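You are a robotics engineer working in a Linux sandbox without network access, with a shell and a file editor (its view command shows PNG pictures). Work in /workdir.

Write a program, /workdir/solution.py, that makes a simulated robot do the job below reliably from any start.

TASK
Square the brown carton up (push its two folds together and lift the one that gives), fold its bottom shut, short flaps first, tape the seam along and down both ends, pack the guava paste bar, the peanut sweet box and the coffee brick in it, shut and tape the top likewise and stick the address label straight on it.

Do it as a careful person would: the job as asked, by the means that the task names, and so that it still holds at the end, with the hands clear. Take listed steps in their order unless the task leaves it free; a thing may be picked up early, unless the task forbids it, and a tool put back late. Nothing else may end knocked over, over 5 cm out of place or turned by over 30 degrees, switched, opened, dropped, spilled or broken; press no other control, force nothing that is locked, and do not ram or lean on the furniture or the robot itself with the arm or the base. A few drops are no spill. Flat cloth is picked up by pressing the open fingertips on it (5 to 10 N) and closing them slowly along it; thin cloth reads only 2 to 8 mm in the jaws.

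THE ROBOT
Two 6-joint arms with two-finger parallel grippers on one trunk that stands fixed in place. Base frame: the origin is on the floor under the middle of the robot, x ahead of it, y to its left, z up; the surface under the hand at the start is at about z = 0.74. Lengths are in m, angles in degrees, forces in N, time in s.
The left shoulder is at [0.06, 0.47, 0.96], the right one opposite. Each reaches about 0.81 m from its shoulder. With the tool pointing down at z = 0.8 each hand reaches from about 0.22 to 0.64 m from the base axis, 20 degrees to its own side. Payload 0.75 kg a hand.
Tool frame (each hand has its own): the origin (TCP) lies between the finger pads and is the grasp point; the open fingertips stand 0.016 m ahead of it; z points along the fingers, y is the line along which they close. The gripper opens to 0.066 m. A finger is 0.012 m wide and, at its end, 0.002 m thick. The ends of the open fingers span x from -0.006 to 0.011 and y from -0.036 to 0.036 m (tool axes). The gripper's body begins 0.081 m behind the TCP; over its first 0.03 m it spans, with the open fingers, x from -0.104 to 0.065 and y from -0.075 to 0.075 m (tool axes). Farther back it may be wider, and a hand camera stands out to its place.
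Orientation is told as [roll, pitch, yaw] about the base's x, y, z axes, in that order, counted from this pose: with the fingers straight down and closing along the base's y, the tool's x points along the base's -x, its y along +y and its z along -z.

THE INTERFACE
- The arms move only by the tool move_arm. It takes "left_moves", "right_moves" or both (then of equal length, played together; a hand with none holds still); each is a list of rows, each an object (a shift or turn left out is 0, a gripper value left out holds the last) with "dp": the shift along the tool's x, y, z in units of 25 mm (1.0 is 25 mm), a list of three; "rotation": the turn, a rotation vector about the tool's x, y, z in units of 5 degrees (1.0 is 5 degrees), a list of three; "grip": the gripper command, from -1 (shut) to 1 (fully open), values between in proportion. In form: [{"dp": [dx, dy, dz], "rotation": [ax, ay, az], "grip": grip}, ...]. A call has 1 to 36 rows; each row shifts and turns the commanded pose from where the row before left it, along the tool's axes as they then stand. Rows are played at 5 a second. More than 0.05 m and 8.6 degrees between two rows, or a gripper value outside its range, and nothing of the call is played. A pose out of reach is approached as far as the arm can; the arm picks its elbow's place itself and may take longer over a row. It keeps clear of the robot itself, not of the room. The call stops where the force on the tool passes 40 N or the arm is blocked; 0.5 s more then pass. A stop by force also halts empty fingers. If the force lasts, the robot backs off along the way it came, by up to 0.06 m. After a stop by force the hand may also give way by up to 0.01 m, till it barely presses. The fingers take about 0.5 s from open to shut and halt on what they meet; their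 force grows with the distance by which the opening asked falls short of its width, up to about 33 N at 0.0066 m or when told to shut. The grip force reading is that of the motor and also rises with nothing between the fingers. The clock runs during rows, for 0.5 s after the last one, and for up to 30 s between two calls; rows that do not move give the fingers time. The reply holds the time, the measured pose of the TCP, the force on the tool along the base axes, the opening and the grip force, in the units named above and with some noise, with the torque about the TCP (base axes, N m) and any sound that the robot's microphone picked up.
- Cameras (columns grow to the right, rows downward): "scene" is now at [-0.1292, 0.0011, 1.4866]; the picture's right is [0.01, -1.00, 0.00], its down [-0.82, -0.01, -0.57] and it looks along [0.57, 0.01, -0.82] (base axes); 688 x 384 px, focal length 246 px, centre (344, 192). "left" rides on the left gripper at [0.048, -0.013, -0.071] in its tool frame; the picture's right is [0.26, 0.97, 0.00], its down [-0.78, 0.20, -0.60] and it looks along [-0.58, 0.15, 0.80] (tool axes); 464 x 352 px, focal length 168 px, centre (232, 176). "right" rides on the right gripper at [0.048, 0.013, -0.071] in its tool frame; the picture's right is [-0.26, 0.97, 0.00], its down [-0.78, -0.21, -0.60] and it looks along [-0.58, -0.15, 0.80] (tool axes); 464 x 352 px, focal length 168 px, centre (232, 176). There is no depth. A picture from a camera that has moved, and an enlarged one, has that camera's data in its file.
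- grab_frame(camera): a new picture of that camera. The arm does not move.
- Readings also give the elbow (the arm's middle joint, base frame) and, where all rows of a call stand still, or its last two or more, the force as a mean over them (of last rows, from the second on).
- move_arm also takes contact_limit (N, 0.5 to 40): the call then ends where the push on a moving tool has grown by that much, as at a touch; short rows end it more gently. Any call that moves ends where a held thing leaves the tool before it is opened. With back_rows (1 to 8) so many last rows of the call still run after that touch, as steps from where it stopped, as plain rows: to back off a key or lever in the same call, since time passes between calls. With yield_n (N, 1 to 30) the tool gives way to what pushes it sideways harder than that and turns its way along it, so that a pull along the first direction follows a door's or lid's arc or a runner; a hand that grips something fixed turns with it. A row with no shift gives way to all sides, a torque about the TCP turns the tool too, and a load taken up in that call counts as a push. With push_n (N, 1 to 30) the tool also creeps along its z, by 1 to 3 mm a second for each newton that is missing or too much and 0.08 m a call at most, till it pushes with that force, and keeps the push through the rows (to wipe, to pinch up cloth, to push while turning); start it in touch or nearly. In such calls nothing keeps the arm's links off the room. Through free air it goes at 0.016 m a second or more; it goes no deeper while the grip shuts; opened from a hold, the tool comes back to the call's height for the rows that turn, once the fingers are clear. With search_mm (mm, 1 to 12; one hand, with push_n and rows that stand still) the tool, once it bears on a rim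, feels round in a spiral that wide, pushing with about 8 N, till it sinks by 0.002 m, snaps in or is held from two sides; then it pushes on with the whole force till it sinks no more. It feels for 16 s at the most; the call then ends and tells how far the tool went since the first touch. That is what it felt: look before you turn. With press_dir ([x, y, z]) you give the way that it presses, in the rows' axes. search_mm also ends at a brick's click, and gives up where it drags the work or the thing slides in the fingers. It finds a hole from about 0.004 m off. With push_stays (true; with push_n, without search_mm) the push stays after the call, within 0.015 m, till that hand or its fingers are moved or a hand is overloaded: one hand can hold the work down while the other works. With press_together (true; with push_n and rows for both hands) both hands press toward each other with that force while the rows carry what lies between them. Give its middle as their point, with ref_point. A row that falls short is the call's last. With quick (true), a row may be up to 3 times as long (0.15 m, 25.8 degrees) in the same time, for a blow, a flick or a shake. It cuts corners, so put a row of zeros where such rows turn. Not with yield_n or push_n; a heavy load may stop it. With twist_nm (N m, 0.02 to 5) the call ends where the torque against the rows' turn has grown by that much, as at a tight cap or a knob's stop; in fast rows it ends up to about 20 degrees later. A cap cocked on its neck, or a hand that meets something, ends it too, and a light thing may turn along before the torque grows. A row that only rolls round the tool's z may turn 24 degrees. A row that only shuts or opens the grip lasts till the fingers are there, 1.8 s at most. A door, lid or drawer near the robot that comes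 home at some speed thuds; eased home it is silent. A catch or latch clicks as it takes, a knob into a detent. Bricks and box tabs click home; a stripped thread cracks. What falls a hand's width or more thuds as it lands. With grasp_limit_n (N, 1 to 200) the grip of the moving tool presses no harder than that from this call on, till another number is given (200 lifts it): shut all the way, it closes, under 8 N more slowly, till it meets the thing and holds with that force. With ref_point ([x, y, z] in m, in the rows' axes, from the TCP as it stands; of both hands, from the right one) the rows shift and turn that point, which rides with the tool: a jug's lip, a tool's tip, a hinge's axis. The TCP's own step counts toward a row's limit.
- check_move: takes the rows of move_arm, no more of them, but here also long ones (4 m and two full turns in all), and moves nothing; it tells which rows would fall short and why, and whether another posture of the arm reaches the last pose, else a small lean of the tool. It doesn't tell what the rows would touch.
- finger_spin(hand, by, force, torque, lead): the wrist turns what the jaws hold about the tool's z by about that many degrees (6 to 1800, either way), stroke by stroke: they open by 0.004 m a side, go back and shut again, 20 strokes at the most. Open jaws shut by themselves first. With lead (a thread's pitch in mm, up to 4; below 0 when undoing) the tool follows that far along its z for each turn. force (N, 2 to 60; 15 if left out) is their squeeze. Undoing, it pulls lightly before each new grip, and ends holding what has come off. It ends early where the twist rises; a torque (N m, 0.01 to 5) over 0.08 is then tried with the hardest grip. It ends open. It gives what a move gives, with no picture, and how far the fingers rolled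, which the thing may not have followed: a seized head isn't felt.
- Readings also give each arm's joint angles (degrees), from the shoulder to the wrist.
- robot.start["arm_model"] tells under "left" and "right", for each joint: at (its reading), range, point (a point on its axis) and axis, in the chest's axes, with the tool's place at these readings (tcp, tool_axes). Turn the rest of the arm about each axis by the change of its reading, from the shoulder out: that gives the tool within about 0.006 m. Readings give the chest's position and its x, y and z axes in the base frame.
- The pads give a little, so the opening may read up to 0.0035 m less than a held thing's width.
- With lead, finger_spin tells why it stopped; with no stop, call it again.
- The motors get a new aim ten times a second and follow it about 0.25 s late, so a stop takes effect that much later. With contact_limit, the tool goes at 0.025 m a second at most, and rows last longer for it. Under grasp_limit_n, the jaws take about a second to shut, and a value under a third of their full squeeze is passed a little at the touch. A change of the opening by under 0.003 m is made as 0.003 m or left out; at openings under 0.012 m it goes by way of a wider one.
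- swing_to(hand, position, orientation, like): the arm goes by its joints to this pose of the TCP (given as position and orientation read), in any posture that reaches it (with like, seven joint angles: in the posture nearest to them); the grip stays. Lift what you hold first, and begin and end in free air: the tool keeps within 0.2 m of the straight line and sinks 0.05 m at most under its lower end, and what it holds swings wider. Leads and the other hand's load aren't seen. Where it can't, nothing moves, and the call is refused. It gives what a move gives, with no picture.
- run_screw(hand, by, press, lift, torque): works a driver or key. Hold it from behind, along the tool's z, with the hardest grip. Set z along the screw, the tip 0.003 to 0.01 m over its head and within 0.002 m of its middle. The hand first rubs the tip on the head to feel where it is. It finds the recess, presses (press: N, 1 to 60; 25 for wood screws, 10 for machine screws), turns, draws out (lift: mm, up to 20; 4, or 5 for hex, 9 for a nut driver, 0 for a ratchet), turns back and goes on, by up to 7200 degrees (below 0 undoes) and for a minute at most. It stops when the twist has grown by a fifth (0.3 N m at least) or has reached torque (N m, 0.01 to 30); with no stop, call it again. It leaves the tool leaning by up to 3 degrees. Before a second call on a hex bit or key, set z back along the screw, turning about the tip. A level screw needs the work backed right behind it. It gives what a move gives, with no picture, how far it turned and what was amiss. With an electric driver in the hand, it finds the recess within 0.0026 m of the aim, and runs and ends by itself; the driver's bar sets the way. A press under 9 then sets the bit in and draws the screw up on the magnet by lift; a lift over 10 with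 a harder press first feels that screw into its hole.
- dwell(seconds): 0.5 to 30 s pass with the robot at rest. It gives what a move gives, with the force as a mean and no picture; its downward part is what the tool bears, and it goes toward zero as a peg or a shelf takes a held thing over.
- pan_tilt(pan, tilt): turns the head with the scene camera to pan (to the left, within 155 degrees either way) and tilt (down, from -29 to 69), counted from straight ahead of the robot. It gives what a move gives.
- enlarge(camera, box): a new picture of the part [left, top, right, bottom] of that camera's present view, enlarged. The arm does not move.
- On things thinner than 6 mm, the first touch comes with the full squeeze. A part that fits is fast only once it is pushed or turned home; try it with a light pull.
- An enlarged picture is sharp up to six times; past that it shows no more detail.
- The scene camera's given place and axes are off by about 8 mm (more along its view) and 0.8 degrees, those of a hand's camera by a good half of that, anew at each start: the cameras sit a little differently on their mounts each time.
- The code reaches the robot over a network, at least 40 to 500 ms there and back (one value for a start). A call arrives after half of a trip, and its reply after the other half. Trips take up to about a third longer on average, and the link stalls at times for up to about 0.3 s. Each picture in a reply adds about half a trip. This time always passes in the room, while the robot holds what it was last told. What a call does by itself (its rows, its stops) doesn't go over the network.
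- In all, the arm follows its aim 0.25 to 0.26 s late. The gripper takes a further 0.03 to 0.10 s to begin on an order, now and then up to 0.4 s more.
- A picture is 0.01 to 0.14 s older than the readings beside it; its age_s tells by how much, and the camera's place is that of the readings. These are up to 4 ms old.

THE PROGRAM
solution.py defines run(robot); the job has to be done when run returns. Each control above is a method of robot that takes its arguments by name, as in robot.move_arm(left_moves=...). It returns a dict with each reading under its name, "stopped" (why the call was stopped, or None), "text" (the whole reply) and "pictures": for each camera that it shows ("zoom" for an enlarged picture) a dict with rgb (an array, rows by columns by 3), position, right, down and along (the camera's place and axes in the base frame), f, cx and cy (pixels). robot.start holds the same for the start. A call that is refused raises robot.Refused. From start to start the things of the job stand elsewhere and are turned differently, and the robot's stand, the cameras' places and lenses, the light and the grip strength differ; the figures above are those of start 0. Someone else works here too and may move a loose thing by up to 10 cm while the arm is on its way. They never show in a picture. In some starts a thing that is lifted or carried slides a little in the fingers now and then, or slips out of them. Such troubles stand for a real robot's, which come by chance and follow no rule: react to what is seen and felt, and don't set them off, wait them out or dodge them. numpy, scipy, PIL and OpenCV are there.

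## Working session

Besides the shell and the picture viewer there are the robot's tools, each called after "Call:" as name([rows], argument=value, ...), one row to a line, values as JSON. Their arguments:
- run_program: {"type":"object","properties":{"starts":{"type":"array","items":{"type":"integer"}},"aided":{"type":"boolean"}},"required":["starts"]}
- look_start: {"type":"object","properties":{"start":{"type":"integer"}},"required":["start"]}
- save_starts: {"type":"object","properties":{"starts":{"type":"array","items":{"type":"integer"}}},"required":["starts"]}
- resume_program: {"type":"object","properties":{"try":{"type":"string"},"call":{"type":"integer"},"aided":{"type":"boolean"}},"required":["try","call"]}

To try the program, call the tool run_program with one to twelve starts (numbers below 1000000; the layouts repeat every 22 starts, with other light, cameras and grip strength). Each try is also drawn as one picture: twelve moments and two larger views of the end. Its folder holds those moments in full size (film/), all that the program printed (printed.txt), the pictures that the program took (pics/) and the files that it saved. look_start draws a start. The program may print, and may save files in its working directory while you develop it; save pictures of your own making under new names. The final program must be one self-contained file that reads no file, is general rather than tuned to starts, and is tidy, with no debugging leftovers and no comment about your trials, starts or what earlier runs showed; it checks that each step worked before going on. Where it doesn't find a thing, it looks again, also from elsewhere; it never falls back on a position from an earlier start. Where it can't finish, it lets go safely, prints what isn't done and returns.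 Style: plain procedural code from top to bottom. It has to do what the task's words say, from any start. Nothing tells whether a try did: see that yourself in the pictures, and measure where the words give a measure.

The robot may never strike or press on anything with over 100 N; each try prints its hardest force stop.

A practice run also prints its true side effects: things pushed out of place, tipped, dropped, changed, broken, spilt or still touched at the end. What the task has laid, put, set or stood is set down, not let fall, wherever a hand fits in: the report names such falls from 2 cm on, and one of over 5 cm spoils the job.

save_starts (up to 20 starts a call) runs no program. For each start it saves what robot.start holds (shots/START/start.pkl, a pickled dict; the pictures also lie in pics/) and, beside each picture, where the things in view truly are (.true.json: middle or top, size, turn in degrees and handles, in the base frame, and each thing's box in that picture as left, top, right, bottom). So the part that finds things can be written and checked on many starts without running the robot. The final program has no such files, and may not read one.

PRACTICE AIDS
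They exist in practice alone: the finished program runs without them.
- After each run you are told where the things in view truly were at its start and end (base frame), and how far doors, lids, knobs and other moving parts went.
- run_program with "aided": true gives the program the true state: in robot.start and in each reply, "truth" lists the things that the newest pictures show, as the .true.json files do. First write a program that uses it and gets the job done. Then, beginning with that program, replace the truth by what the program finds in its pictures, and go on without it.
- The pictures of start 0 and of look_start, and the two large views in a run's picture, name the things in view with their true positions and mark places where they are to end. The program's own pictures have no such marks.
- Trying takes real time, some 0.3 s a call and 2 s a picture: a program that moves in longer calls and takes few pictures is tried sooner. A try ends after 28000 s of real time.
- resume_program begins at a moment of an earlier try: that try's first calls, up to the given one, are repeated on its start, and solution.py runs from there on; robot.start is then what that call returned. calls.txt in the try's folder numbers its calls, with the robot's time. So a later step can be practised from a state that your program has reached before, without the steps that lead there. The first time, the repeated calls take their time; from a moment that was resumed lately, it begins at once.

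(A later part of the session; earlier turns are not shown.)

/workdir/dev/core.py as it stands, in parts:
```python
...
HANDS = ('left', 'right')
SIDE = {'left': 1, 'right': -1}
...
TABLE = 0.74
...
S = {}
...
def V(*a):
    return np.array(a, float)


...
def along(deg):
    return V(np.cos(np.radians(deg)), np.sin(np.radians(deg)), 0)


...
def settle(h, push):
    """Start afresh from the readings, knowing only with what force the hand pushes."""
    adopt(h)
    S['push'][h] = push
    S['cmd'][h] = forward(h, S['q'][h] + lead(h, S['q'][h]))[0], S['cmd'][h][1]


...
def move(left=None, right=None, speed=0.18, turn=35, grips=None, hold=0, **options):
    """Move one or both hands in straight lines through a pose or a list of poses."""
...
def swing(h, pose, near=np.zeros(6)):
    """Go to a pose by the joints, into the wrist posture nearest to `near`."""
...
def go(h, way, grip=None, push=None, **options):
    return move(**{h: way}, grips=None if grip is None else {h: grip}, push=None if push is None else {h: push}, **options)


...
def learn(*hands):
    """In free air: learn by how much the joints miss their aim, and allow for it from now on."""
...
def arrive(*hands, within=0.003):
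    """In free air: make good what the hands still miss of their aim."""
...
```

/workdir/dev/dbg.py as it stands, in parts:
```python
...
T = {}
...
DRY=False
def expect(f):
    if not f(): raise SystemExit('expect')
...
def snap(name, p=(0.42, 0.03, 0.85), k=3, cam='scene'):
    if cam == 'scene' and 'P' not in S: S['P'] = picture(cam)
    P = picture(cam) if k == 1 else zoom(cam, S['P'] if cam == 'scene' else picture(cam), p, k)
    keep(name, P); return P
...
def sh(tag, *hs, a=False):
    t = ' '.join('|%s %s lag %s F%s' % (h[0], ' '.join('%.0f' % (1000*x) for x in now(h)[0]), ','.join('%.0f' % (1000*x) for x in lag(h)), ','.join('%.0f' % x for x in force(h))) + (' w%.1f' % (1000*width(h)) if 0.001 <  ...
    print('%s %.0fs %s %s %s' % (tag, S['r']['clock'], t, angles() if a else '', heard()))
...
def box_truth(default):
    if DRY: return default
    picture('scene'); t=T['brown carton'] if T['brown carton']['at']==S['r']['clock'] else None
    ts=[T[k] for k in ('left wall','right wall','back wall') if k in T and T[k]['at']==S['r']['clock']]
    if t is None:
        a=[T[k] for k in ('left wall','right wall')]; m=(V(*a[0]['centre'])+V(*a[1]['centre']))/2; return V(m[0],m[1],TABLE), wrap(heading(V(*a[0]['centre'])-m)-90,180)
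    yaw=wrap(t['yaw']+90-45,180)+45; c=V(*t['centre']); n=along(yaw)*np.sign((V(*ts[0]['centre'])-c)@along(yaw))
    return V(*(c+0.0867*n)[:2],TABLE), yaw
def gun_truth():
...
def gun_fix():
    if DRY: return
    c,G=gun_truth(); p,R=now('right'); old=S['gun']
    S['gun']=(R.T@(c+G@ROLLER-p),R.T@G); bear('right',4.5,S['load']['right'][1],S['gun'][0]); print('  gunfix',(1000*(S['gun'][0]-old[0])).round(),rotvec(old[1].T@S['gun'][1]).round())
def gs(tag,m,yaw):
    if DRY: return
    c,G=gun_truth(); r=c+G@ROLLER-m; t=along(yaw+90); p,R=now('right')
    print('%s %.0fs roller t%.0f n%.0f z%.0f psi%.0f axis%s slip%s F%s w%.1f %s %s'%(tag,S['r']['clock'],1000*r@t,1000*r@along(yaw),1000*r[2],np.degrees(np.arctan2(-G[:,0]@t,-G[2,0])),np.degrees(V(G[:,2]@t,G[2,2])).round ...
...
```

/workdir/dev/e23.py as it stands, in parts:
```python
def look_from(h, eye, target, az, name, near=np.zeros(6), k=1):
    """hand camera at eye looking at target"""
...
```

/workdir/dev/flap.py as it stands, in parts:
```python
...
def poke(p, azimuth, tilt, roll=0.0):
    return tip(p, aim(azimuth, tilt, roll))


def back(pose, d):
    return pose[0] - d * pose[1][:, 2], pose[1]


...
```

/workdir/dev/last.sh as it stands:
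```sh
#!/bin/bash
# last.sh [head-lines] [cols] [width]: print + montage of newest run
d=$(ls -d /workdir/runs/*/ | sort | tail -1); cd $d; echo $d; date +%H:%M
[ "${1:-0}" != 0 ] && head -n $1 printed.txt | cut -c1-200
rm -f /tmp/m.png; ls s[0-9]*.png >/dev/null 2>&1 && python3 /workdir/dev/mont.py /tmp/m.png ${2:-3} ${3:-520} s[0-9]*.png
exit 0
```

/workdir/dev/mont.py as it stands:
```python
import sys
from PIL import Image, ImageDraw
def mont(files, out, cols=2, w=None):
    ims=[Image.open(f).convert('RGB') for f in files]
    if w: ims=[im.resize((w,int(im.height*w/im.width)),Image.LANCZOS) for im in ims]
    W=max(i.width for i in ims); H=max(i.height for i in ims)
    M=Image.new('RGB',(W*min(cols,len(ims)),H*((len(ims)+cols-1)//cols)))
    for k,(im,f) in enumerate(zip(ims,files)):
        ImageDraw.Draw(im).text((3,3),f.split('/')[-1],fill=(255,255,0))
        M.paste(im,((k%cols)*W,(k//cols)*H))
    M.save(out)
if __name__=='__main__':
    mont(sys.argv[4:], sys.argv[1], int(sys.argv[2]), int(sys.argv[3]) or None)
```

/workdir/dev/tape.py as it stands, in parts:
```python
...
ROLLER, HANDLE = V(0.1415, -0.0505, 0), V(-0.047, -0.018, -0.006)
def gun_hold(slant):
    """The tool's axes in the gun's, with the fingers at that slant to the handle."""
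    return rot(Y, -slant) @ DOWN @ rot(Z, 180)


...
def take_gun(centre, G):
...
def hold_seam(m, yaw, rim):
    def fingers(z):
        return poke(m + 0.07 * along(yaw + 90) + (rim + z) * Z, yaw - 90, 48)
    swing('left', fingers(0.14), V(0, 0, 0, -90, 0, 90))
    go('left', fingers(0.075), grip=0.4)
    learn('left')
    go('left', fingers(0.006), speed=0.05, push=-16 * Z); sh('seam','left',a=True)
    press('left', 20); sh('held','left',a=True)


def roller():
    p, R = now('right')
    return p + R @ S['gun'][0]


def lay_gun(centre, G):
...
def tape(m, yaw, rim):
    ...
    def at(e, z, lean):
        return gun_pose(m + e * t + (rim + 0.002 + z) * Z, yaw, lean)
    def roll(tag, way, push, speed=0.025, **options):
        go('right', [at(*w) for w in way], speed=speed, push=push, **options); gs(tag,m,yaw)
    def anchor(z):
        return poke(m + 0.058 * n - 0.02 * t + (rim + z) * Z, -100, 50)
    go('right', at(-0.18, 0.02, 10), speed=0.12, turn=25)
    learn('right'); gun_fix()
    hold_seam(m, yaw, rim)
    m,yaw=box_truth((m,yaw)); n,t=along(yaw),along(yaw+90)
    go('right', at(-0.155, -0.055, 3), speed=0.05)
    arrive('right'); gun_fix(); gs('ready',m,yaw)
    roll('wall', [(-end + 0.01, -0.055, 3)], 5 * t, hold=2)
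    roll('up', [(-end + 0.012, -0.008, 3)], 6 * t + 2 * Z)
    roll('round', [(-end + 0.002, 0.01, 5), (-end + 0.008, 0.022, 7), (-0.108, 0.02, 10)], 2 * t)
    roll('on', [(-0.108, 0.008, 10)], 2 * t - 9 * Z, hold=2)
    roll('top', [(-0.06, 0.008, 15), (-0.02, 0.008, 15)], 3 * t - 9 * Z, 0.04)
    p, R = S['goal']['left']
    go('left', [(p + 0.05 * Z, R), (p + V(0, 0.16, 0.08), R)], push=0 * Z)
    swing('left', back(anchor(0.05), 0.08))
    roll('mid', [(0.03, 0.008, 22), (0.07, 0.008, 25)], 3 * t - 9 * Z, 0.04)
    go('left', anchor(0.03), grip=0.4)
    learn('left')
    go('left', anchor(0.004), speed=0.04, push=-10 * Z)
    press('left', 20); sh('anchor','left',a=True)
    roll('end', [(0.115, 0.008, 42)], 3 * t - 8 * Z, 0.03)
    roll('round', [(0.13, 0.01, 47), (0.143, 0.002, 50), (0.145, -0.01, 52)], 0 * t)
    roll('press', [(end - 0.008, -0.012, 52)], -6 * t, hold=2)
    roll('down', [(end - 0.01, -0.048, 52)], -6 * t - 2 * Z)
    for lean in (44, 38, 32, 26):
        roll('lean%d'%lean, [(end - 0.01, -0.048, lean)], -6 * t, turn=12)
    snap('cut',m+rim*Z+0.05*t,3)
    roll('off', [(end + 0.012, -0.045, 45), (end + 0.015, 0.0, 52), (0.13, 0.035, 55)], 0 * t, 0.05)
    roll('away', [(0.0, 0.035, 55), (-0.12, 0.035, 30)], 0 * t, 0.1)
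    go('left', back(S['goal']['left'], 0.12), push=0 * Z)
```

View /tmp/m.png

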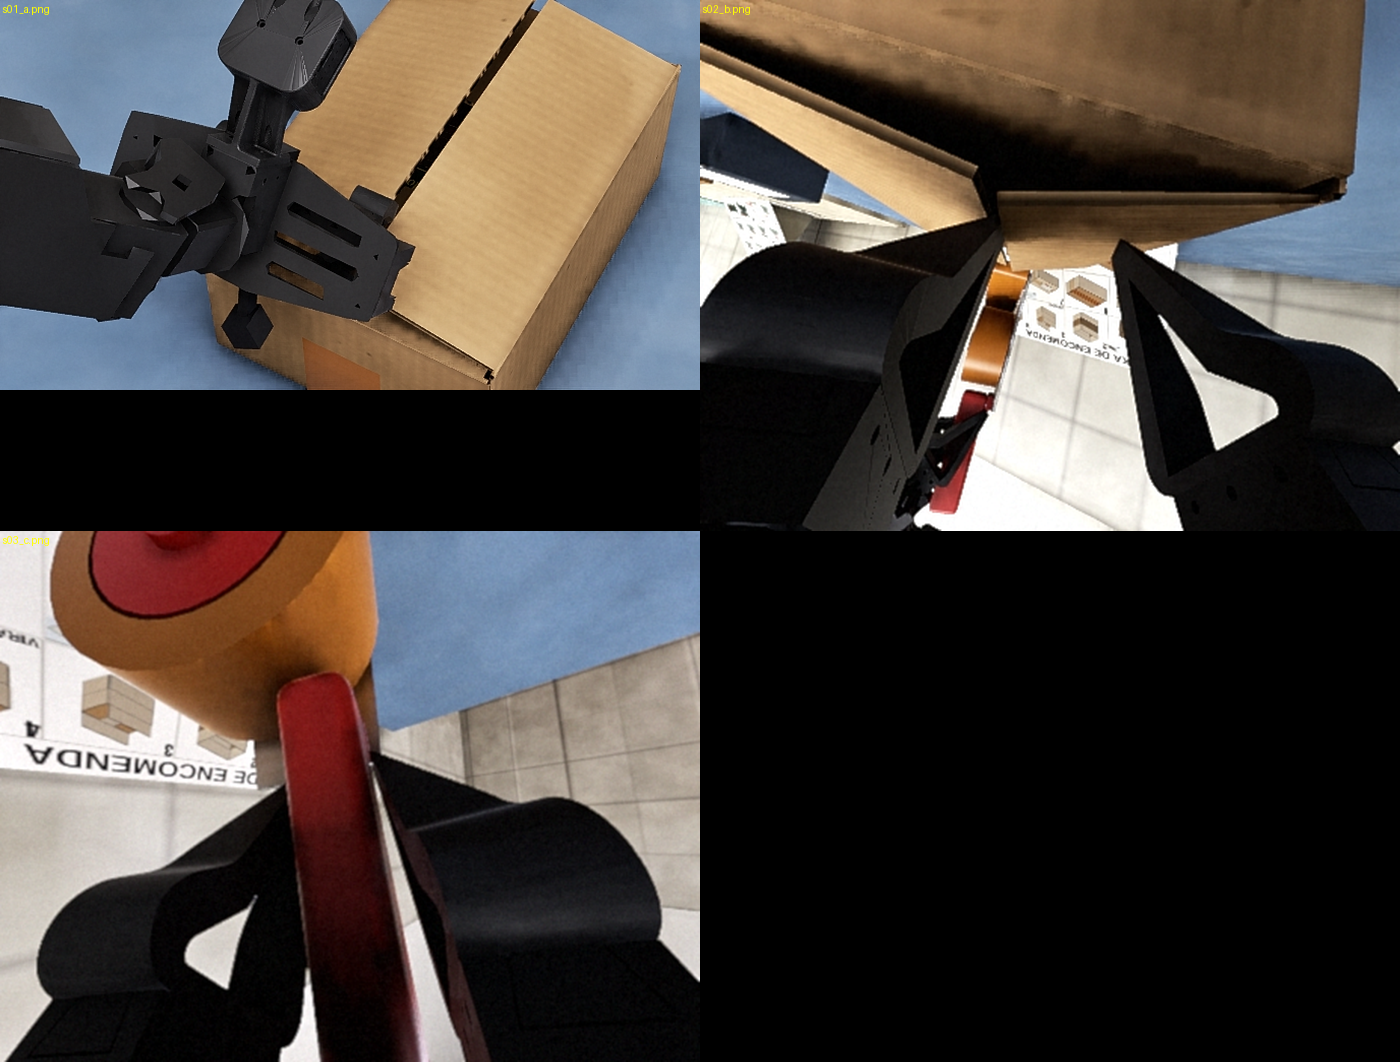

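```bash
cd /workdir/dev
python3 - <<'E'
s=open('tape.py').read()
s=s.replace("""    go('left', fingers(0.075), grip=0.4)
    learn('left')
    go('left', fingers(0.006), speed=0.05, push=-16 * Z); sh('seam','left',a=True)
""","""    go('left', fingers(0.075), grip=1)
    arrive('left')
    go('left', fingers(0.018), speed=0.05, push=-12 * Z); sh('seam','left',a=True)
    go('left', fingers(0.008), speed=0.02, grip=0.3, push=-16 * Z); sh('seam','left',a=True)
""")
s=s.replace("""    go('right', at(-0.155, -0.055, 3), speed=0.05)
    arrive('right'); gun_fix(); gs('ready',m,yaw)
    roll('wall', [(-end + 0.01, -0.055, 3)], 5 * t, hold=2)
""","""    go('right', at(-0.155, -0.06, 3), speed=0.05)
    arrive('right'); gun_fix(); gs('ready',m,yaw)
    roll('wall', [(-end + 0.01, -0.053, 3)], 5 * t + 2 * Z, hold=2)
""")
s=s.replace("""    m,yaw=box_truth((m,yaw)); n,t=along(yaw),along(yaw+90)
""","""    m,yaw=box_truth((m,yaw)); n,t=along(yaw),along(yaw+90); expect(lambda: all(v['now']>87 for k,v in T.items() if k.endswith('flap') and v['at']==S['r']['clock'] and v['centre'][2]>TABLE+rim-0.02))
""")
s=s.replace("""    p, R = S['goal']['left']
    go('left', [(p""","""    expect(lambda: (roller()-m)@t>-0.06)
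    p, R = S['goal']['left']
    go('left', [(p""")
open('tape.py','w').write(s)
E
cat > e34.py <<'E'
def main(robot):
    import sys
    rim=0.1025 if not DRY or len(sys.argv)<3 else 0.187
    m,yaw=box_truth((V(0.41,-0.016,TABLE),60)); print(m,yaw)
    if DRY:
        swing('left',poke(V(0.45,0.05,0.92),-100,55)); swing('right',poke(V(0.39,-0.07,0.92),88,55))
    move(**{h:(S['goal'][h][0]+V(0,SIDE[h]*0.12,0.06),S['goal'][h][1]) for h in HANDS})
    c,G=gun_truth(); take_gun(c,G)
    tape(m,yaw,rim)
    snap('near',m+rim*Z+0.06*along(yaw+90),4)
    lay_gun(c,G); snap('done',m+rim*Z,4)
E
cat core.py dbg.py flap.py tape.py e34.py > ../solution.py; python3 dry.py
```

```text
[ 0.41  -0.016  0.74 ] 60
swing left [-30.  34.  82. -63.  60. 102.] 34
swing right [  35.   19.  108.   76.   43. -109.] 49
swing right [  26.    8.  114.  -15.   42. -139.] 33
swing left [ -68.   12.  100. -131.  -37.  110.] 35
swing left [-27.  31.  79. -54.  64.  95.] 37
roll 579 r m=7 q=[ 96  43  62 -66  71  35] q5min=63 dq4=1
roll 579 r m=8 q=[ 95  42  63 -66  71  35] q5min=69 dq4=0
roll 579 r m=7 q=[ 96  43  59 -65  72  33] q5min=47 dq4=2
```

Call:
resume_program(try="076_start5", call=441, aided=true)

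```text
start 5: the program ran to its end; ended at 816 s after 68 calls; force stops 0; side effects: yd guava broken; picture: runs/079_start5/film.png
truly, at the start (base frame, m): brown carton middle [0.386, 0.149, 0.742], turned -90.0 degrees; guava paste bar middle [0.328, 0.419, 0.759], turned 126.0 degrees; brown carton inside top [0.342, 0.149, 0.828], turned -90.0 degrees; peanut sweet box middle [0.555, 0.333, 0.759], turned -58.0 degrees; coffee brick middle [0.679, 0.294, 0.761], turned -110.0 degrees; address label middle [0.41, -0.486, 0.815], turned -89.0 degrees; brown carton left wall middle [0.386, 0.184, 0.749], turned to 2.0 degrees (shut 90.0, open 0.0); brown carton left top flap middle [0.476, 0.185, 0.749], turned to 0.0 degrees (shut 90.0, open 0.0); brown carton left bottom flap middle [0.296, 0.184, 0.749], turned to 0.0 degrees (shut 90.0, open 0.0); brown carton back bottom flap middle [0.293, -0.021, 0.752], turned to 0.0 degrees (shut 90.0, open 0.0); brown carton front top flap middle [0.48, 0.149, 0.742], turned to 0.0 degrees (shut 90.0, open 0.0); brown carton back wall middle [0.387, -0.021, 0.752], turned to 178.0 degrees (shut 90.0, open 0.0); brown carton front bottom flap middle [0.293, 0.148, 0.742], turned to 0.0 degrees (shut 90.0, open 0.0); brown carton back top flap middle [0.481, -0.02, 0.752], turned to 0.0 degrees (shut 90.0, open 0.0)
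truly, at the end (base frame, m): brown carton middle [0.463, 0.058, 0.792], turned -32.0 degrees; address label middle [0.41, -0.486, 0.815], turned -89.0 degrees; brown carton front top flap middle [0.44, 0.021, 0.843], turned to 90.3 degrees (shut 90.0, open 0.0); red tape gun middle [0.509, -0.311, 0.769], turned -4.0 degrees; brown carton left top flap middle [0.35, 0.025, 0.839], turned to 90.0 degrees (shut 90.0, open 0.0); brown carton right top flap middle [0.484, -0.057, 0.839], turned to 90.0 degrees (shut 90.0, open 0.0); label feeder middle [0.436, -0.485, 0.777], turned -89.0 degrees; brown carton back top flap middle [0.394, -0.053, 0.843], turned to 90.2 degrees (shut 90.0, open 0.0); brown carton left wall middle [0.313, 0.048, 0.792], turned to 90.0 degrees (shut 90.0, open 0.0); brown carton back wall middle [0.371, -0.09, 0.792], turned to 90.0 degrees (shut 90.0, open 0.0); brown carton right wall middle [0.521, -0.08, 0.792], turned to 90.0 degrees (shut 90.0, open 0.0); leaflet middle [0.828, -0.103, 0.873], turned -85.0 degrees
truly, parts that move: brown carton left wall turns from 90 (shut) to 0 (open) degrees: 2 at the start, 2 to 90 on the way, 90 at the end; brown carton left top flap turns from 90 (shut) to 0 (open) degrees: 0 at the start, 0 to 90 on the way, 90 at the end; brown carton left bottom flap turns from 90 (shut) to 0 (open) degrees: 0 at the start, 0 to 0 on the way, 0 at the end; brown carton back bottom flap turns from 90 (shut) to 0 (open) degrees: 0 at the start, 0 to 0 on the way, 0 at the end; brown carton front top flap turns from 90 (shut) to 0 (open) degrees: 0 at the start, 0 to 90.3 on the way, 90.3 at the end; brown carton back wall turns from 90 (shut) to 0 (open) degrees: 178 at the start, 90 to 178 on the way,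 90 at the end; brown carton front bottom flap turns from 90 (shut) to 0 (open) degrees: 0 at the start, 0 to 90 on the way, 90 at the end; brown carton back top flap turns from 90 (shut) to 0 (open) degrees: 0 at the start, 0 to 90.2 on the way, 90.2 at the end
0,1,4 w22.1  
  gunfix [-0. -1.  1.] [ 0.  3. -2.]
seam 741s |l 345 28 872 lag 3,0,-1 F-0,0,9 btf=82 ftf=81 br[463, 58, 792] -32.0 
seam 742s |l 345 27 864 lag 3,1,-4 F-0,3,14 w42.9  br[463, 58, 792] -32.0 
held 745s |l 347 23 864 lag 0,0,0 F-2,6,24 w42.9  br[463, 58, 792] -32.0 
  gunfix [ 0.  2. -0.] [-1.  0. -0.]
ready 747s roller t-153 n-0 z43 psi2 axis[-0. -0.] slip[-0. -0. -0.] F[ 1. -4. -2.] w21.8  br[463, 58, 792] -32.0 
wall 750s roller t-135 n1 z49 psi5 axis[2. 0.] slip[ 1. -0.  3.] F[-11.  14.  -4.] w22.1  br[463, 58, 792] -32.0 HEARD rip
up 752s roller t-137 n2 z93 psi7 axis[-1.  0.] slip[-2. -0.  7.] F[-8.  4. -9.] w23.1  br[463, 58, 792] -32.0 HEARD snap, rip, rip
round 756s roller t-87 n-0 z117 psi7 axis[1. 1.] slip[ 1. -1. -0.] F[-4. 16. -2.] w21.8  br[463, 58, 792] -32.0 HEARD rip
on 758s roller t-87 n4 z116 psi8 axis[3. 0.] slip[ 2. -2. -0.] F[-3. 10.  6.] w21.8  br[463, 58, 792] -32.0 HEARD rip
top 761s roller t3 n-4 z116 psi12 axis[2. 1.] slip[-1. -3. -0.] F[-2.  8.  6.] w21.8  br[463, 58, 792] -32.0 HEARD rip, rip, rip
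mid 770s roller t83 n-10 z116 psi24 axis[1. 3.] slip[-1. -5.  1.] F[-4. -5. 10.] w22.1  br[463, 58, 792] -32.0 HEARD rip, rip, rip
anchor 774s |l 470 31 854 lag 0,0,0 F-5,3,21 w45.9  br[463, 58, 792] -32.0 
end 778s roller t107 n-23 z118 psi48 axis[-0.  7.] slip[-5. -6.  7.] F[-5. -6.  6.] w23.4  br[463, 58, 792] -32.0 
round 782s roller t116 n-23 z119 psi62 axis[ 2. 10.] slip[-7. -8.  7.] F[ -8. -11.   1.] w23.1  br[463, 58, 792] -32.0 
press 784s roller t66 n-28 z119 psi64 axis[ 5. 13.] slip[-8. -9.  5.] F[11. 16. -5.] w22.4  br[463, 58, 792] -32.0 
down 787s roller t54 n-55 z122 psi73 axis[ 9. 23.] slip[-14. -18.   7.] F[-0. -0.  7.] w23.8  br[463, 58, 792] -32.0 
lean44 788s roller t49 n-59 z123 psi66 axis[ 6. 25.] slip[-14. -19.   8.] F[ 8. 12.  1.] w24.1  br[463, 58, 792] -32.0 
lean38 790s roller t43 n-60 z123 psi60 axis[ 4. 25.] slip[-14. -20.   8.] F[ 7. 12.  3.] w24.1  br[463, 58, 792] -32.0 
lean32 792s roller t37 n-62 z123 psi54 axis[ 3. 25.] slip[-13. -21.   8.] F[ 6. 10.  5.] w24.1  br[463, 58, 792] -32.0 
lean26 794s roller t31 n-64 z123 psi49 axis[ 1. 26.] slip[-13. -22.   8.] F[ 5. 11.  7.] w24.1  br[463, 58, 792] -32.0 
off 798s roller t125 n-53 z123 psi55 axis[ 6. 14.] slip[ -8. -12.  -2.] F[ 9. 12. -7.] w21.5  br[463, 58, 792] -32.0 
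away 802s roller t-114 n-41 z131 psi28 axis[ 1. 11.] slip[ -4. -10.  -3.] F[ 1.  4. -8.] w21.5  br[463, 58, 792] -32.0 HEARD snap
  gunfix [ 14.  30. -10.] [-6. -5. -3.]
```

```bash
cd /workdir/dev; ./last.sh 9 2 700
```

```text
/workdir/runs/079_start5/
05:42
[ 0.4171 -0.0155  0.74  ] 58.0
shut 727s |r 450 -322 762 lag 3,-1,1 F-0,1,4 w22.1  
  gunfix [-0. -1.  1.] [ 0.  3. -2.]
seam 741s |l 345 28 872 lag 3,0,-1 F-0,0,9 btf=82 ftf=81 br[463, 58, 792] -32.0 
seam 742s |l 345 27 864 lag 3,1,-4 F-0,3,14 w42.9  br[463, 58, 792] -32.0 
held 745s |l 347 23 864 lag 0,0,0 F-2,6,24 w42.9  br[463, 58, 792] -32.0 
  gunfix [ 0.  2. -0.] [-1.  0. -0.]
ready 747s roller t-153 n-0 z43 psi2 axis[-0. -0.] slip[-0. -0. -0.] F[ 1. -4. -2.] w21.8  br[463, 58, 792] -32.0 
wall 750s roller t-135 n1 z49 psi5 axis[2. 0.] slip[ 1. -0.  3.] F[-11.  14.  -4.] w22.1  br[463, 58, 792] -32.0 HEARD rip
```

View /tmp/m.png

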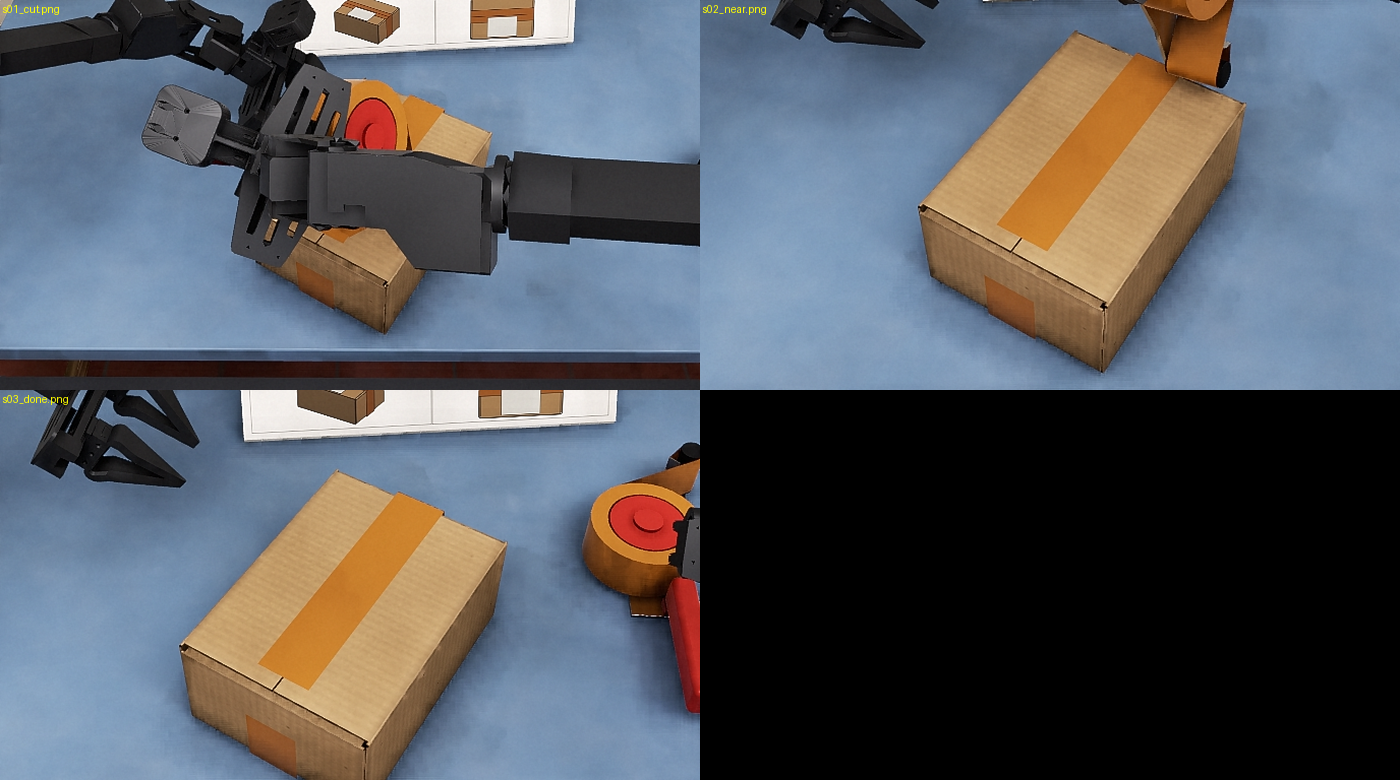

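```bash
cd /workdir/dev
python3 - <<'E'
s=open('tape.py').read()
i=s.index("    roll('mid'"); j=s.index("    go('left', anchor(0.03)")
s=s[:i]+"    roll('mid', [(0.07, 0.008, 15)], 2 * t - 8 * Z, 0.04)\n"+s[j:]
i=s.index("    roll('end'"); j=s.index("    roll('press'")
s=s[:i]+"""    roll('end', [(0.108, 0.008, 15)], 2 * t - 7 * Z, 0.03)
    roll('lift', [(0.115, 0.02, 15)], 0 * t, 0.03)
    roll('round', [(0.148, 0.016, 40), (0.152, 0.005, 52), (0.15, -0.012, 52)], 0 * t, 0.04)
"""+s[j:]
s=s.replace("""    roll('up', [(-end + 0.012, -0.008, 3)], 6 * t + 2 * Z)
""","""    roll('up', [(-end + 0.012, -0.04, 3)], 6 * t + 2 * Z)
    roll('up', [(-end + 0.012, -0.025, 3)], 6 * t + 2 * Z)
    roll('up', [(-end + 0.012, -0.008, 3)], 6 * t + 2 * Z)
""")
s=s.replace("(-0.108, 0.02, 10)], 2 * t)","(-0.115, 0.02, 10)], 0 * t)").replace("[(-0.108, 0.008, 10)], 2 * t - 9 * Z","[(-0.115, 0.008, 10)], 1 * t - 8 * Z").replace("(-0.02, 0.008, 15)], 3 * t - 9 * Z","(-0.02, 0.008, 15)], 2 * t - 8 * Z")
open('tape.py','w').write(s)
s=open('e23.py').read()
open('look.py','w').write(s[:s.index('def main')])
E
cat > e34.py <<'E'
def main(robot):
    import sys
    rim=0.1025 if not DRY or len(sys.argv)<3 else 0.187
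    m,yaw=box_truth((V(0.41,-0.016,TABLE),60)); print(m,yaw)
    if DRY:
        swing('left',poke(V(0.45,0.05,0.92),-100,55)); swing('right',poke(V(0.39,-0.07,0.92),88,55))
    move(**{h:(S['goal'][h][0]+V(0,SIDE[h]*0.12,0.06),S['goal'][h][1]) for h in HANDS})
    c,G=gun_truth(); take_gun(c,G)
    tape(m,yaw,rim)
    snap('near',m+rim*Z+0.06*along(yaw+90),4)
    lay_gun(c,G); snap('done',m+rim*Z,4)
    t,n=along(yaw+90),along(yaw)
    look_from('right',m-0.22*t-0.11*n+(rim+0.04)*Z,m-0.12*t+(rim-0.04)*Z,0,'far',k=2)
E
cat core.py dbg.py flap.py tape.py look.py e34.py > ../solution.py; python3 dry.py
```

```text
[ 0.41  -0.016  0.74 ] 60
swing left [-30.  34.  82. -63.  60. 102.] 34
swing right [  35.   19.  108.   76.   43. -109.] 49
swing right [  26.    8.  114.  -15.   42. -139.] 33
swing left [ -68.   12.  100. -131.  -37.  110.] 35
swing left [-27.  31.  79. -54.  64.  95.] 37
roll 579 r m=7 q=[ 96  43  58 -65  73  32] q5min=47 dq4=3
roll 579 r m=7 q=[ 96  43  62 -66  71  35] q5min=69 dq4=0
roll 579 r m=7 q=[ 96  43  59 -65  72  33] q5min=47 dq4=2
far 29 [ 0.5316 -0.1456  0.8426]
swing right [  21.   43.  102.  -58.  -54. -104.] 25
```

Call:
resume_program(try="076_start5", call=441, aided=true)

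```text
start 5: the program ran to its end; ended at 820 s after 77 calls; force stops 0; side effects: yd guava broken; picture: runs/080_start5/film.png
truly, at the start (base frame, m): brown carton middle [0.386, 0.149, 0.742], turned -90.0 degrees; guava paste bar middle [0.328, 0.419, 0.759], turned 126.0 degrees; brown carton inside top [0.342, 0.149, 0.828], turned -90.0 degrees; peanut sweet box middle [0.555, 0.333, 0.759], turned -58.0 degrees; coffee brick middle [0.679, 0.294, 0.761], turned -110.0 degrees; address label middle [0.41, -0.486, 0.815], turned -89.0 degrees; brown carton left wall middle [0.386, 0.184, 0.749], turned to 2.0 degrees (shut 90.0, open 0.0); brown carton left top flap middle [0.476, 0.185, 0.749], turned to 0.0 degrees (shut 90.0, open 0.0); brown carton left bottom flap middle [0.296, 0.184, 0.749], turned to 0.0 degrees (shut 90.0, open 0.0); brown carton back bottom flap middle [0.293, -0.021, 0.752], turned to 0.0 degrees (shut 90.0, open 0.0); brown carton front top flap middle [0.48, 0.149, 0.742], turned to 0.0 degrees (shut 90.0, open 0.0); brown carton back wall middle [0.387, -0.021, 0.752], turned to 178.0 degrees (shut 90.0, open 0.0); brown carton front bottom flap middle [0.293, 0.148, 0.742], turned to 0.0 degrees (shut 90.0, open 0.0); brown carton back top flap middle [0.481, -0.02, 0.752], turned to 0.0 degrees (shut 90.0, open 0.0)
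truly, at the end (base frame, m): brown carton middle [0.462, 0.064, 0.792], turned -30.0 degrees; address label middle [0.41, -0.486, 0.815], turned -89.0 degrees; brown carton right wall middle [0.524, -0.072, 0.792], turned to 89.9 degrees (shut 90.0, open 0.0); brown carton right top flap middle [0.487, -0.05, 0.839], turned to 90.0 degrees (shut 90.0, open 0.0); brown carton front top flap middle [0.441, 0.027, 0.843], turned to 90.3 degrees (shut 90.0, open 0.0); red tape gun middle [0.503, -0.306, 0.769], turned -4.0 degrees; brown carton right bottom flap middle [0.487, -0.05, 0.745], turned to 89.7 degrees (shut 90.0, open 0.0); brown carton left top flap middle [0.351, 0.028, 0.839], turned to 90.0 degrees (shut 90.0, open 0.0); brown carton back top flap middle [0.397, -0.049, 0.843], turned to 90.1 degrees (shut 90.0, open 0.0); brown carton back wall middle [0.376, -0.086, 0.792], turned to 90.1 degrees (shut 90.0, open 0.0); brown carton left wall middle [0.313, 0.05, 0.792], turned to 89.9 degrees (shut 90.0, open 0.0); leaflet middle [0.828, -0.103, 0.873], turned -85.0 degrees; label feeder middle [0.436, -0.485, 0.777], turned -89.0 degrees
truly, parts that move: brown carton left wall turns from 90 (shut) to 0 (open) degrees: 2 at the start, 2 to 90 on the way, 89.9 at the end; brown carton left top flap turns from 90 (shut) to 0 (open) degrees: 0 at the start, 0 to 90 on the way, 90 at the end; brown carton left bottom flap turns from 90 (shut) to 0 (open) degrees: 0 at the start, 0 to 0 on the way, 0 at the end; brown carton back bottom flap turns from 90 (shut) to 0 (open) degrees: 0 at the start, 0 to 0 on the way, 0 at the end; brown carton front top flap turns from 90 (shut) to 0 (open) degrees: 0 at the start, 0 to 90.3 on the way, 90.3 at the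 end; brown carton back wall turns from 90 (shut) to 0 (open) degrees: 178 at the start, 90 to 178 on the way, 90.1 at the end; brown carton front bottom flap turns from 90 (shut) to 0 (open) degrees: 0 at the start, 0 to 90 on the way, 90 at the end; brown carton back top flap turns from 90 (shut) to 0 (open) degrees: 0 at the start, 0 to 90.2 on the way, 90.1 at the end
1 z44 psi3 axis[0. 0.] slip[ 0. -0.  0.] F[-0.  1. -1.] w21.8  br[463, 58, 792] -32.0 
wall 750s roller t-137 n-1 z48 psi6 axis[0. 0.] slip[-0. -0.  3.] F[-10.  12.  -5.] w22.4  br[463, 58, 792] -32.0 HEARD rip
up 751s roller t-135 n2 z62 psi7 axis[ 3. -0.] slip[ 2. -0.  6.] F[ -8.   3. -10.] w23.1  br[463, 58, 792] -32.0 HEARD snap, rip
up 753s roller t-137 n1 z76 psi7 axis[2. 0.] slip[ 0. -0.  7.] F[ -7.   4. -10.] w23.1  br[463, 58, 792] -32.0 HEARD rip
up 754s roller t-137 n2 z95 psi8 axis[-1.  0.] slip[-2. -0.  7.] F[-7.  2. -9.] w23.1  br[463, 58, 792] -32.0 HEARD rip
round 757s roller t-116 n-7 z117 psi10 axis[0. 2.] slip[-0. -1. -0.] F[-5. 16. -1.] w21.8  br[463, 58, 792] -32.0 
on 759s roller t-115 n-5 z117 psi10 axis[-2.  1.] slip[-2. -1.  0.] F[-4. 11.  6.] w21.8  br[463, 58, 792] -32.0 HEARD rip
top 762s roller t-6 n-6 z117 psi13 axis[2. 1.] slip[ 0. -3. -0.] F[-1.  9.  6.] w21.8  br[463, 58, 792] -32.0 HEARD rip, rip
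mid 770s roller t84 n-6 z117 psi13 axis[2. 2.] slip[-1. -4. -0.] F[-3. -6.  5.] w21.8  br[463, 58, 792] -32.0 HEARD rip, rip
anchor 775s |l 467 34 855 lag 0,0,0 F-5,3,22 w45.9  br[463, 58, 792] -32.0 
end 777s roller t126 n-11 z112 psi13 axis[-1.  3.] slip[-3. -4. -0.] F[-3. -7.  1.] w21.8  br[463, 58, 792] -32.0 HEARD rip
lift 778s roller t125 n-16 z114 psi14 axis[-1.  4.] slip[-3. -3. -1.] F[ 0. -5. -6.] w21.8  br[463, 58, 792] -32.0 
round 784s roller t139 n-19 z85 psi52 axis[2. 5.] slip[-4. -5. -0.] F[ 1.  2. -2.] w21.8  br[463, 58, 792] -32.0 
press 786s roller t139 n-20 z74 psi47 axis[2. 5.] slip[-3. -6. -7.] F[18. 13. -4.] w22.8  br[463, 58, 792] -32.0 
down 788s roller t138 n-24 z32 psi46 axis[3. 5.] slip[-2. -7. -7.] F[ 8. -0.  1.] w23.4  br[463, 58, 792] -32.0 
lean44 790s roller t137 n-20 z41 psi40 axis[2. 5.] slip[-1. -7. -7.] F[16. 12. -5.] w23.1  br[463, 58, 792] -32.0 
lean38 792s roller t139 n-18 z47 psi34 axis[-0.  5.] slip[-2. -6. -7.] F[15. 12. -2.] w23.1  br[463, 58, 792] -32.0 
lean32 794s roller t144 n-15 z51 psi29 axis[-0.  4.] slip[ 0. -6. -7.] F[14. 11. -2.] w23.1  br[463, 58, 792] -32.0 
lean26 795s roller t147 n-13 z56 psi22 axis[-2.  4.] slip[-1. -5. -8.] F[13. 10.  1.] w23.1  br[463, 58, 792] -32.0 
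off 800s roller t133 n-22 z107 psi50 axis[4. 5.] slip[-2. -6. -7.] F[ 8. 11. -6.] w23.1  br[463, 58, 792] -32.0 
away 804s roller t-118 n-14 z123 psi27 axis[3. 2.] slip[ 2. -3. -4.] F[ 1.  2. -7.] w22.1  br[463, 58, 792] -32.0 HEARD snap
  gunfix [ 0. 39.  5.] [ 3. -1. -5.]
far 29 [ 0.5341 -0.1493  0.8426]
```

```bash
cd /workdir/dev; ./last.sh 12 2 700
```

```text
/workdir/runs/080_start5/
05:46
[ 0.4171 -0.0155  0.74  ] 58.0
shut 727s |r 450 -322 763 lag 3,-0,-0 F-2,-1,6 w22.4  
  gunfix [-3.  1.  3.] [-0.  4. -2.]
seam 741s |l 345 27 872 lag 3,0,-1 F-0,-1,9 btf=82 ftf=82 br[463, 58, 792] -32.0 
seam 743s |l 345 26 865 lag 3,1,-4 F-0,2,13 w42.9  br[463, 58, 792] -32.0 
held 745s |l 347 22 864 lag 0,0,0 F-2,4,22 w42.9  br[463, 58, 792] -32.0 
  gunfix [ 0. -1.  1.] [ 0. -0.  0.]
ready 748s roller t-158 n-1 z44 psi3 axis[0. 0.] slip[ 0. -0.  0.] F[-0.  1. -1.] w21.8  br[463, 58, 792] -32.0 
wall 750s roller t-137 n-1 z48 psi6 axis[0. 0.] slip[-0. -0.  3.] F[-10.  12.  -5.] w22.4  br[463, 58, 792] -32.0 HEARD rip
up 751s roller t-135 n2 z62 psi7 axis[ 3. -0.] slip[ 2. -0.  6.] F[ -8.   3. -10.] w23.1  br[463, 58, 792] -32.0 HEARD snap, rip
up 753s roller t-137 n1 z76 psi7 axis[2. 0.] slip[ 0. -0.  7.] F[ -7.   4. -10.] w23.1  br[463, 58, 792] -32.0 HEARD rip
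up 754s roller t-137 n2 z95 psi8 axis[-1.  0.] slip[-2. -0.  7.] F[-7.  2. -9.] w23.1  br[463, 58, 792] -32.0 HEARD rip
```

View /tmp/m.png

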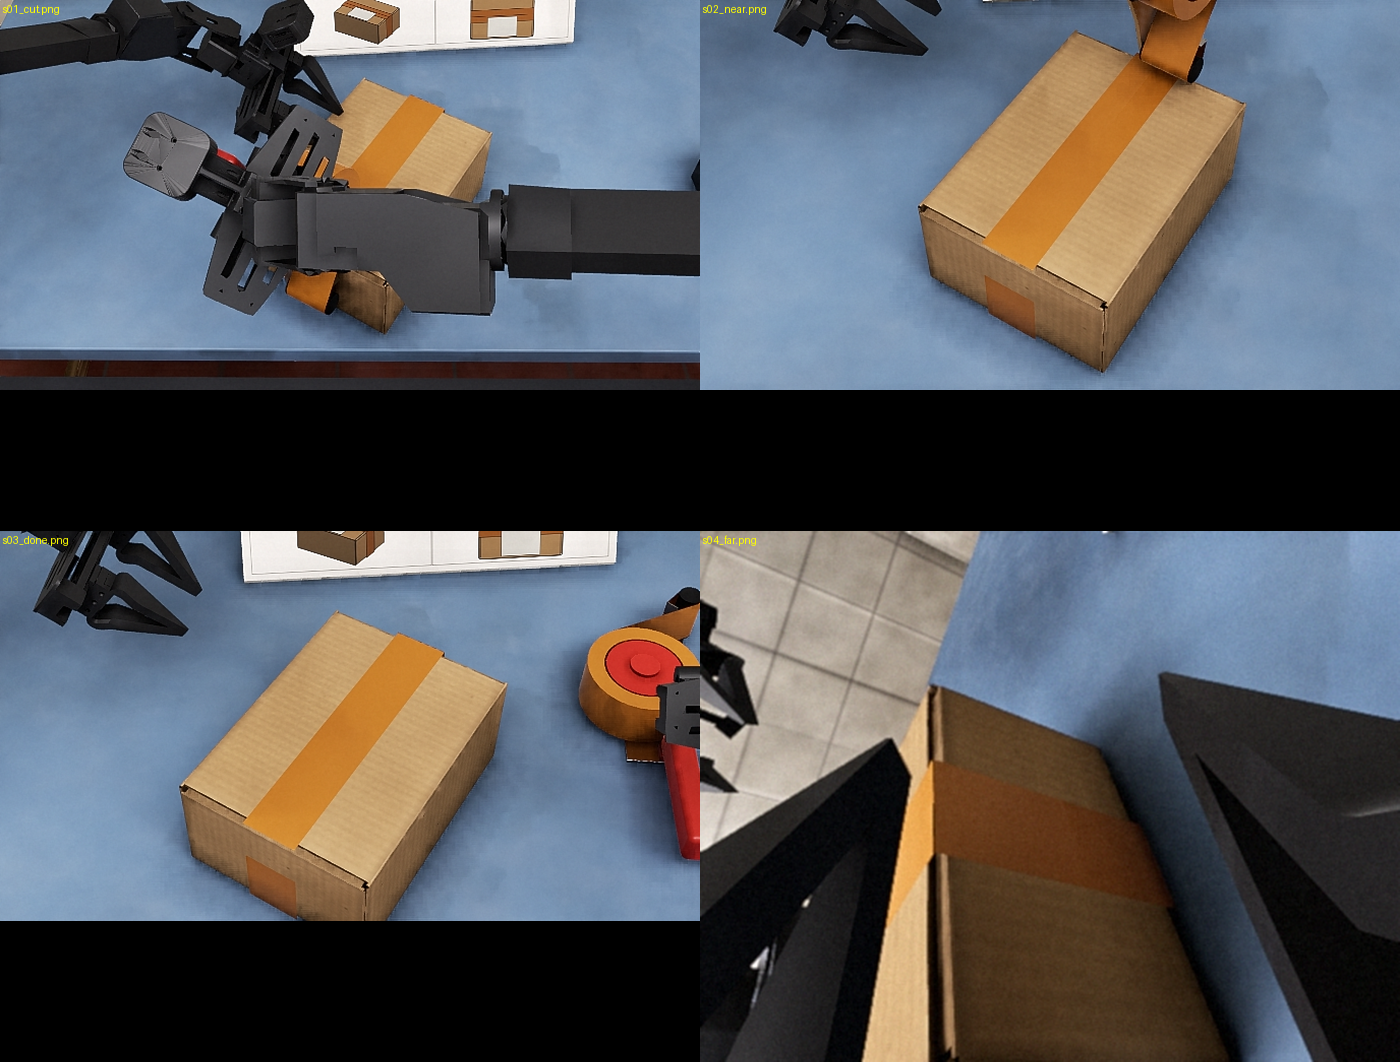

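```bash
cd /workdir/dev
awk '$2>783 && $2<790' ../runs/080_start5/calls.txt
cat > e35.py <<'E'
def main(robot):
    m,yaw=box_truth(None); print(m,yaw); sh('x',*HANDS,a=True); t,n=along(yaw+90),along(yaw)
    S['gun'] = gun_hold(47).T @ (ROLLER - HANDLE), gun_hold(47).T
    gs('x',m,yaw)
    p=m+0.135*t+0.08*Z-0.02*n
    snap('a',p,6); snap('c',k=1,cam='right')
    settle('left',-20*Z)
    go('left',back(S['goal']['left'],0.1),push=0*Z)
    gs('x',m,yaw)
    look_from('left',p+0.17*n+0.0*t+0.03*Z,p+0.03*Z,0,'side',k=2)
    snap('side',k=1,cam='left'); gs('x',m,yaw)
E
cat core.py dbg.py flap.py tape.py look.py e35.py > ../solution.py
```

```text
486 783.9 s move_arm
487 784.0 s grab_frame
488 786.0 s move_arm
489 786.1 s grab_frame
490 788.3 s move_arm
491 788.4 s grab_frame
```

Call:
resume_program(try="080_start5", call=489, aided=true)

```text
start 5: the program ran to its end; ended at 792 s after 12 calls; force stops 0; side effects: yd guava broken; yd gun is still touched; picture: runs/081_start5/film.png
truly, at the start (base frame, m): brown carton middle [0.386, 0.149, 0.742], turned -90.0 degrees; guava paste bar middle [0.328, 0.419, 0.759], turned 126.0 degrees; brown carton inside top [0.342, 0.149, 0.828], turned -90.0 degrees; peanut sweet box middle [0.555, 0.333, 0.759], turned -58.0 degrees; coffee brick middle [0.679, 0.294, 0.761], turned -110.0 degrees; address label middle [0.41, -0.486, 0.815], turned -89.0 degrees; brown carton left wall middle [0.386, 0.184, 0.749], turned to 2.0 degrees (shut 90.0, open 0.0); brown carton left top flap middle [0.476, 0.185, 0.749], turned to 0.0 degrees (shut 90.0, open 0.0); brown carton left bottom flap middle [0.296, 0.184, 0.749], turned to 0.0 degrees (shut 90.0, open 0.0); brown carton back bottom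 flap middle [0.293, -0.021, 0.752], turned to 0.0 degrees (shut 90.0, open 0.0); brown carton front top flap middle [0.48, 0.149, 0.742], turned to 0.0 degrees (shut 90.0, open 0.0); brown carton back wall middle [0.387, -0.021, 0.752], turned to 178.0 degrees (shut 90.0, open 0.0); brown carton front bottom flap middle [0.293, 0.148, 0.742], turned to 0.0 degrees (shut 90.0, open 0.0); brown carton back top flap middle [0.481, -0.02, 0.752], turned to 0.0 degrees (shut 90.0, open 0.0)
truly, at the end (base frame, m): brown carton middle [0.494, 0.04, 0.792], turned -31.0 degrees; address label middle [0.41, -0.486, 0.815], turned -89.0 degrees; red tape gun middle [0.271, 0.076, 0.948], turned -41.0 degrees; brown carton left wall middle [0.345, 0.029, 0.792], turned to 90.0 degrees (shut 90.0, open 0.0); brown carton left top flap middle [0.382, 0.007, 0.839], turned to 90.0 degrees (shut 90.0, open 0.0); brown carton front top flap middle [0.472, 0.003, 0.843], turned to 90.3 degrees (shut 90.0, open 0.0); brown carton back top flap middle [0.427, -0.071, 0.843], turned to 90.1 degrees (shut 90.0, open 0.0); brown carton back wall middle [0.404, -0.108, 0.792], turned to 90.0 degrees (shut 90.0, open 0.0)
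truly, parts that move: brown carton left wall turns from 90 (shut) to 0 (open) degrees: 2 at the start, 2 to 90 on the way, 90 at the end; brown carton left top flap turns from 90 (shut) to 0 (open) degrees: 0 at the start, 0 to 90 on the way, 90 at the end; brown carton left bottom flap turns from 90 (shut) to 0 (open) degrees: 0 at the start, 0 to 0 on the way, 0 at the end; brown carton back bottom flap turns from 90 (shut) to 0 (open) degrees: 0 at the start, 0 to 0 on the way, 0 at the end; brown carton front top flap turns from 90 (shut) to 0 (open) degrees: 0 at the start, 0 to 90.3 on the way, 90.3 at the end; brown carton back wall turns from 90 (shut) to 0 (open) degrees: 178 at the start, 90 to 178 on the way, 90 at the end; brown carton front bottom flap turns from 90 (shut) to 0 (open) degrees: 0 at the start, 0 to 0 on the way, 0 at the end; brown carton back top flap turns from 90 (shut) to 0 (open) degrees: 0 at the start, 0 to 90.2 on the way, 90.1 at the end
[ 0.4171 -0.0155  0.74  ] 58.0
x 786s |l 468 34 854 lag 0,0,0 F-2,2,21 w45.9 |r 196 136 981 lag 0,0,0 F-9,21,-3 w22.8  br[463, 58, 792] -32.0 
x 786s roller t138 n-19 z74 psi47 axis[1. 5.] slip[-3. -2. -8.] F[19. 13. -3.] w22.8  br[463, 58, 792] -32.0 
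x 788s roller t101 n-20 z77 psi48 axis[5. 6.] slip[-3. -2. -8.] F[ 8. 12. -6.] w23.1  br[494, 40, 792] -31.0 
side 30 [0.3385 0.1083 0.8499]
x 791s roller t100 n-17 z77 psi49 axis[5. 5.] slip[-2. -2. -8.] F[ 8. 10. -6.] w23.1  br[494, 40, 792] -31.0
```

```bash
cd /workdir/dev; ./last.sh 0 2 800
```

```text
/workdir/runs/081_start5/
05:49
```

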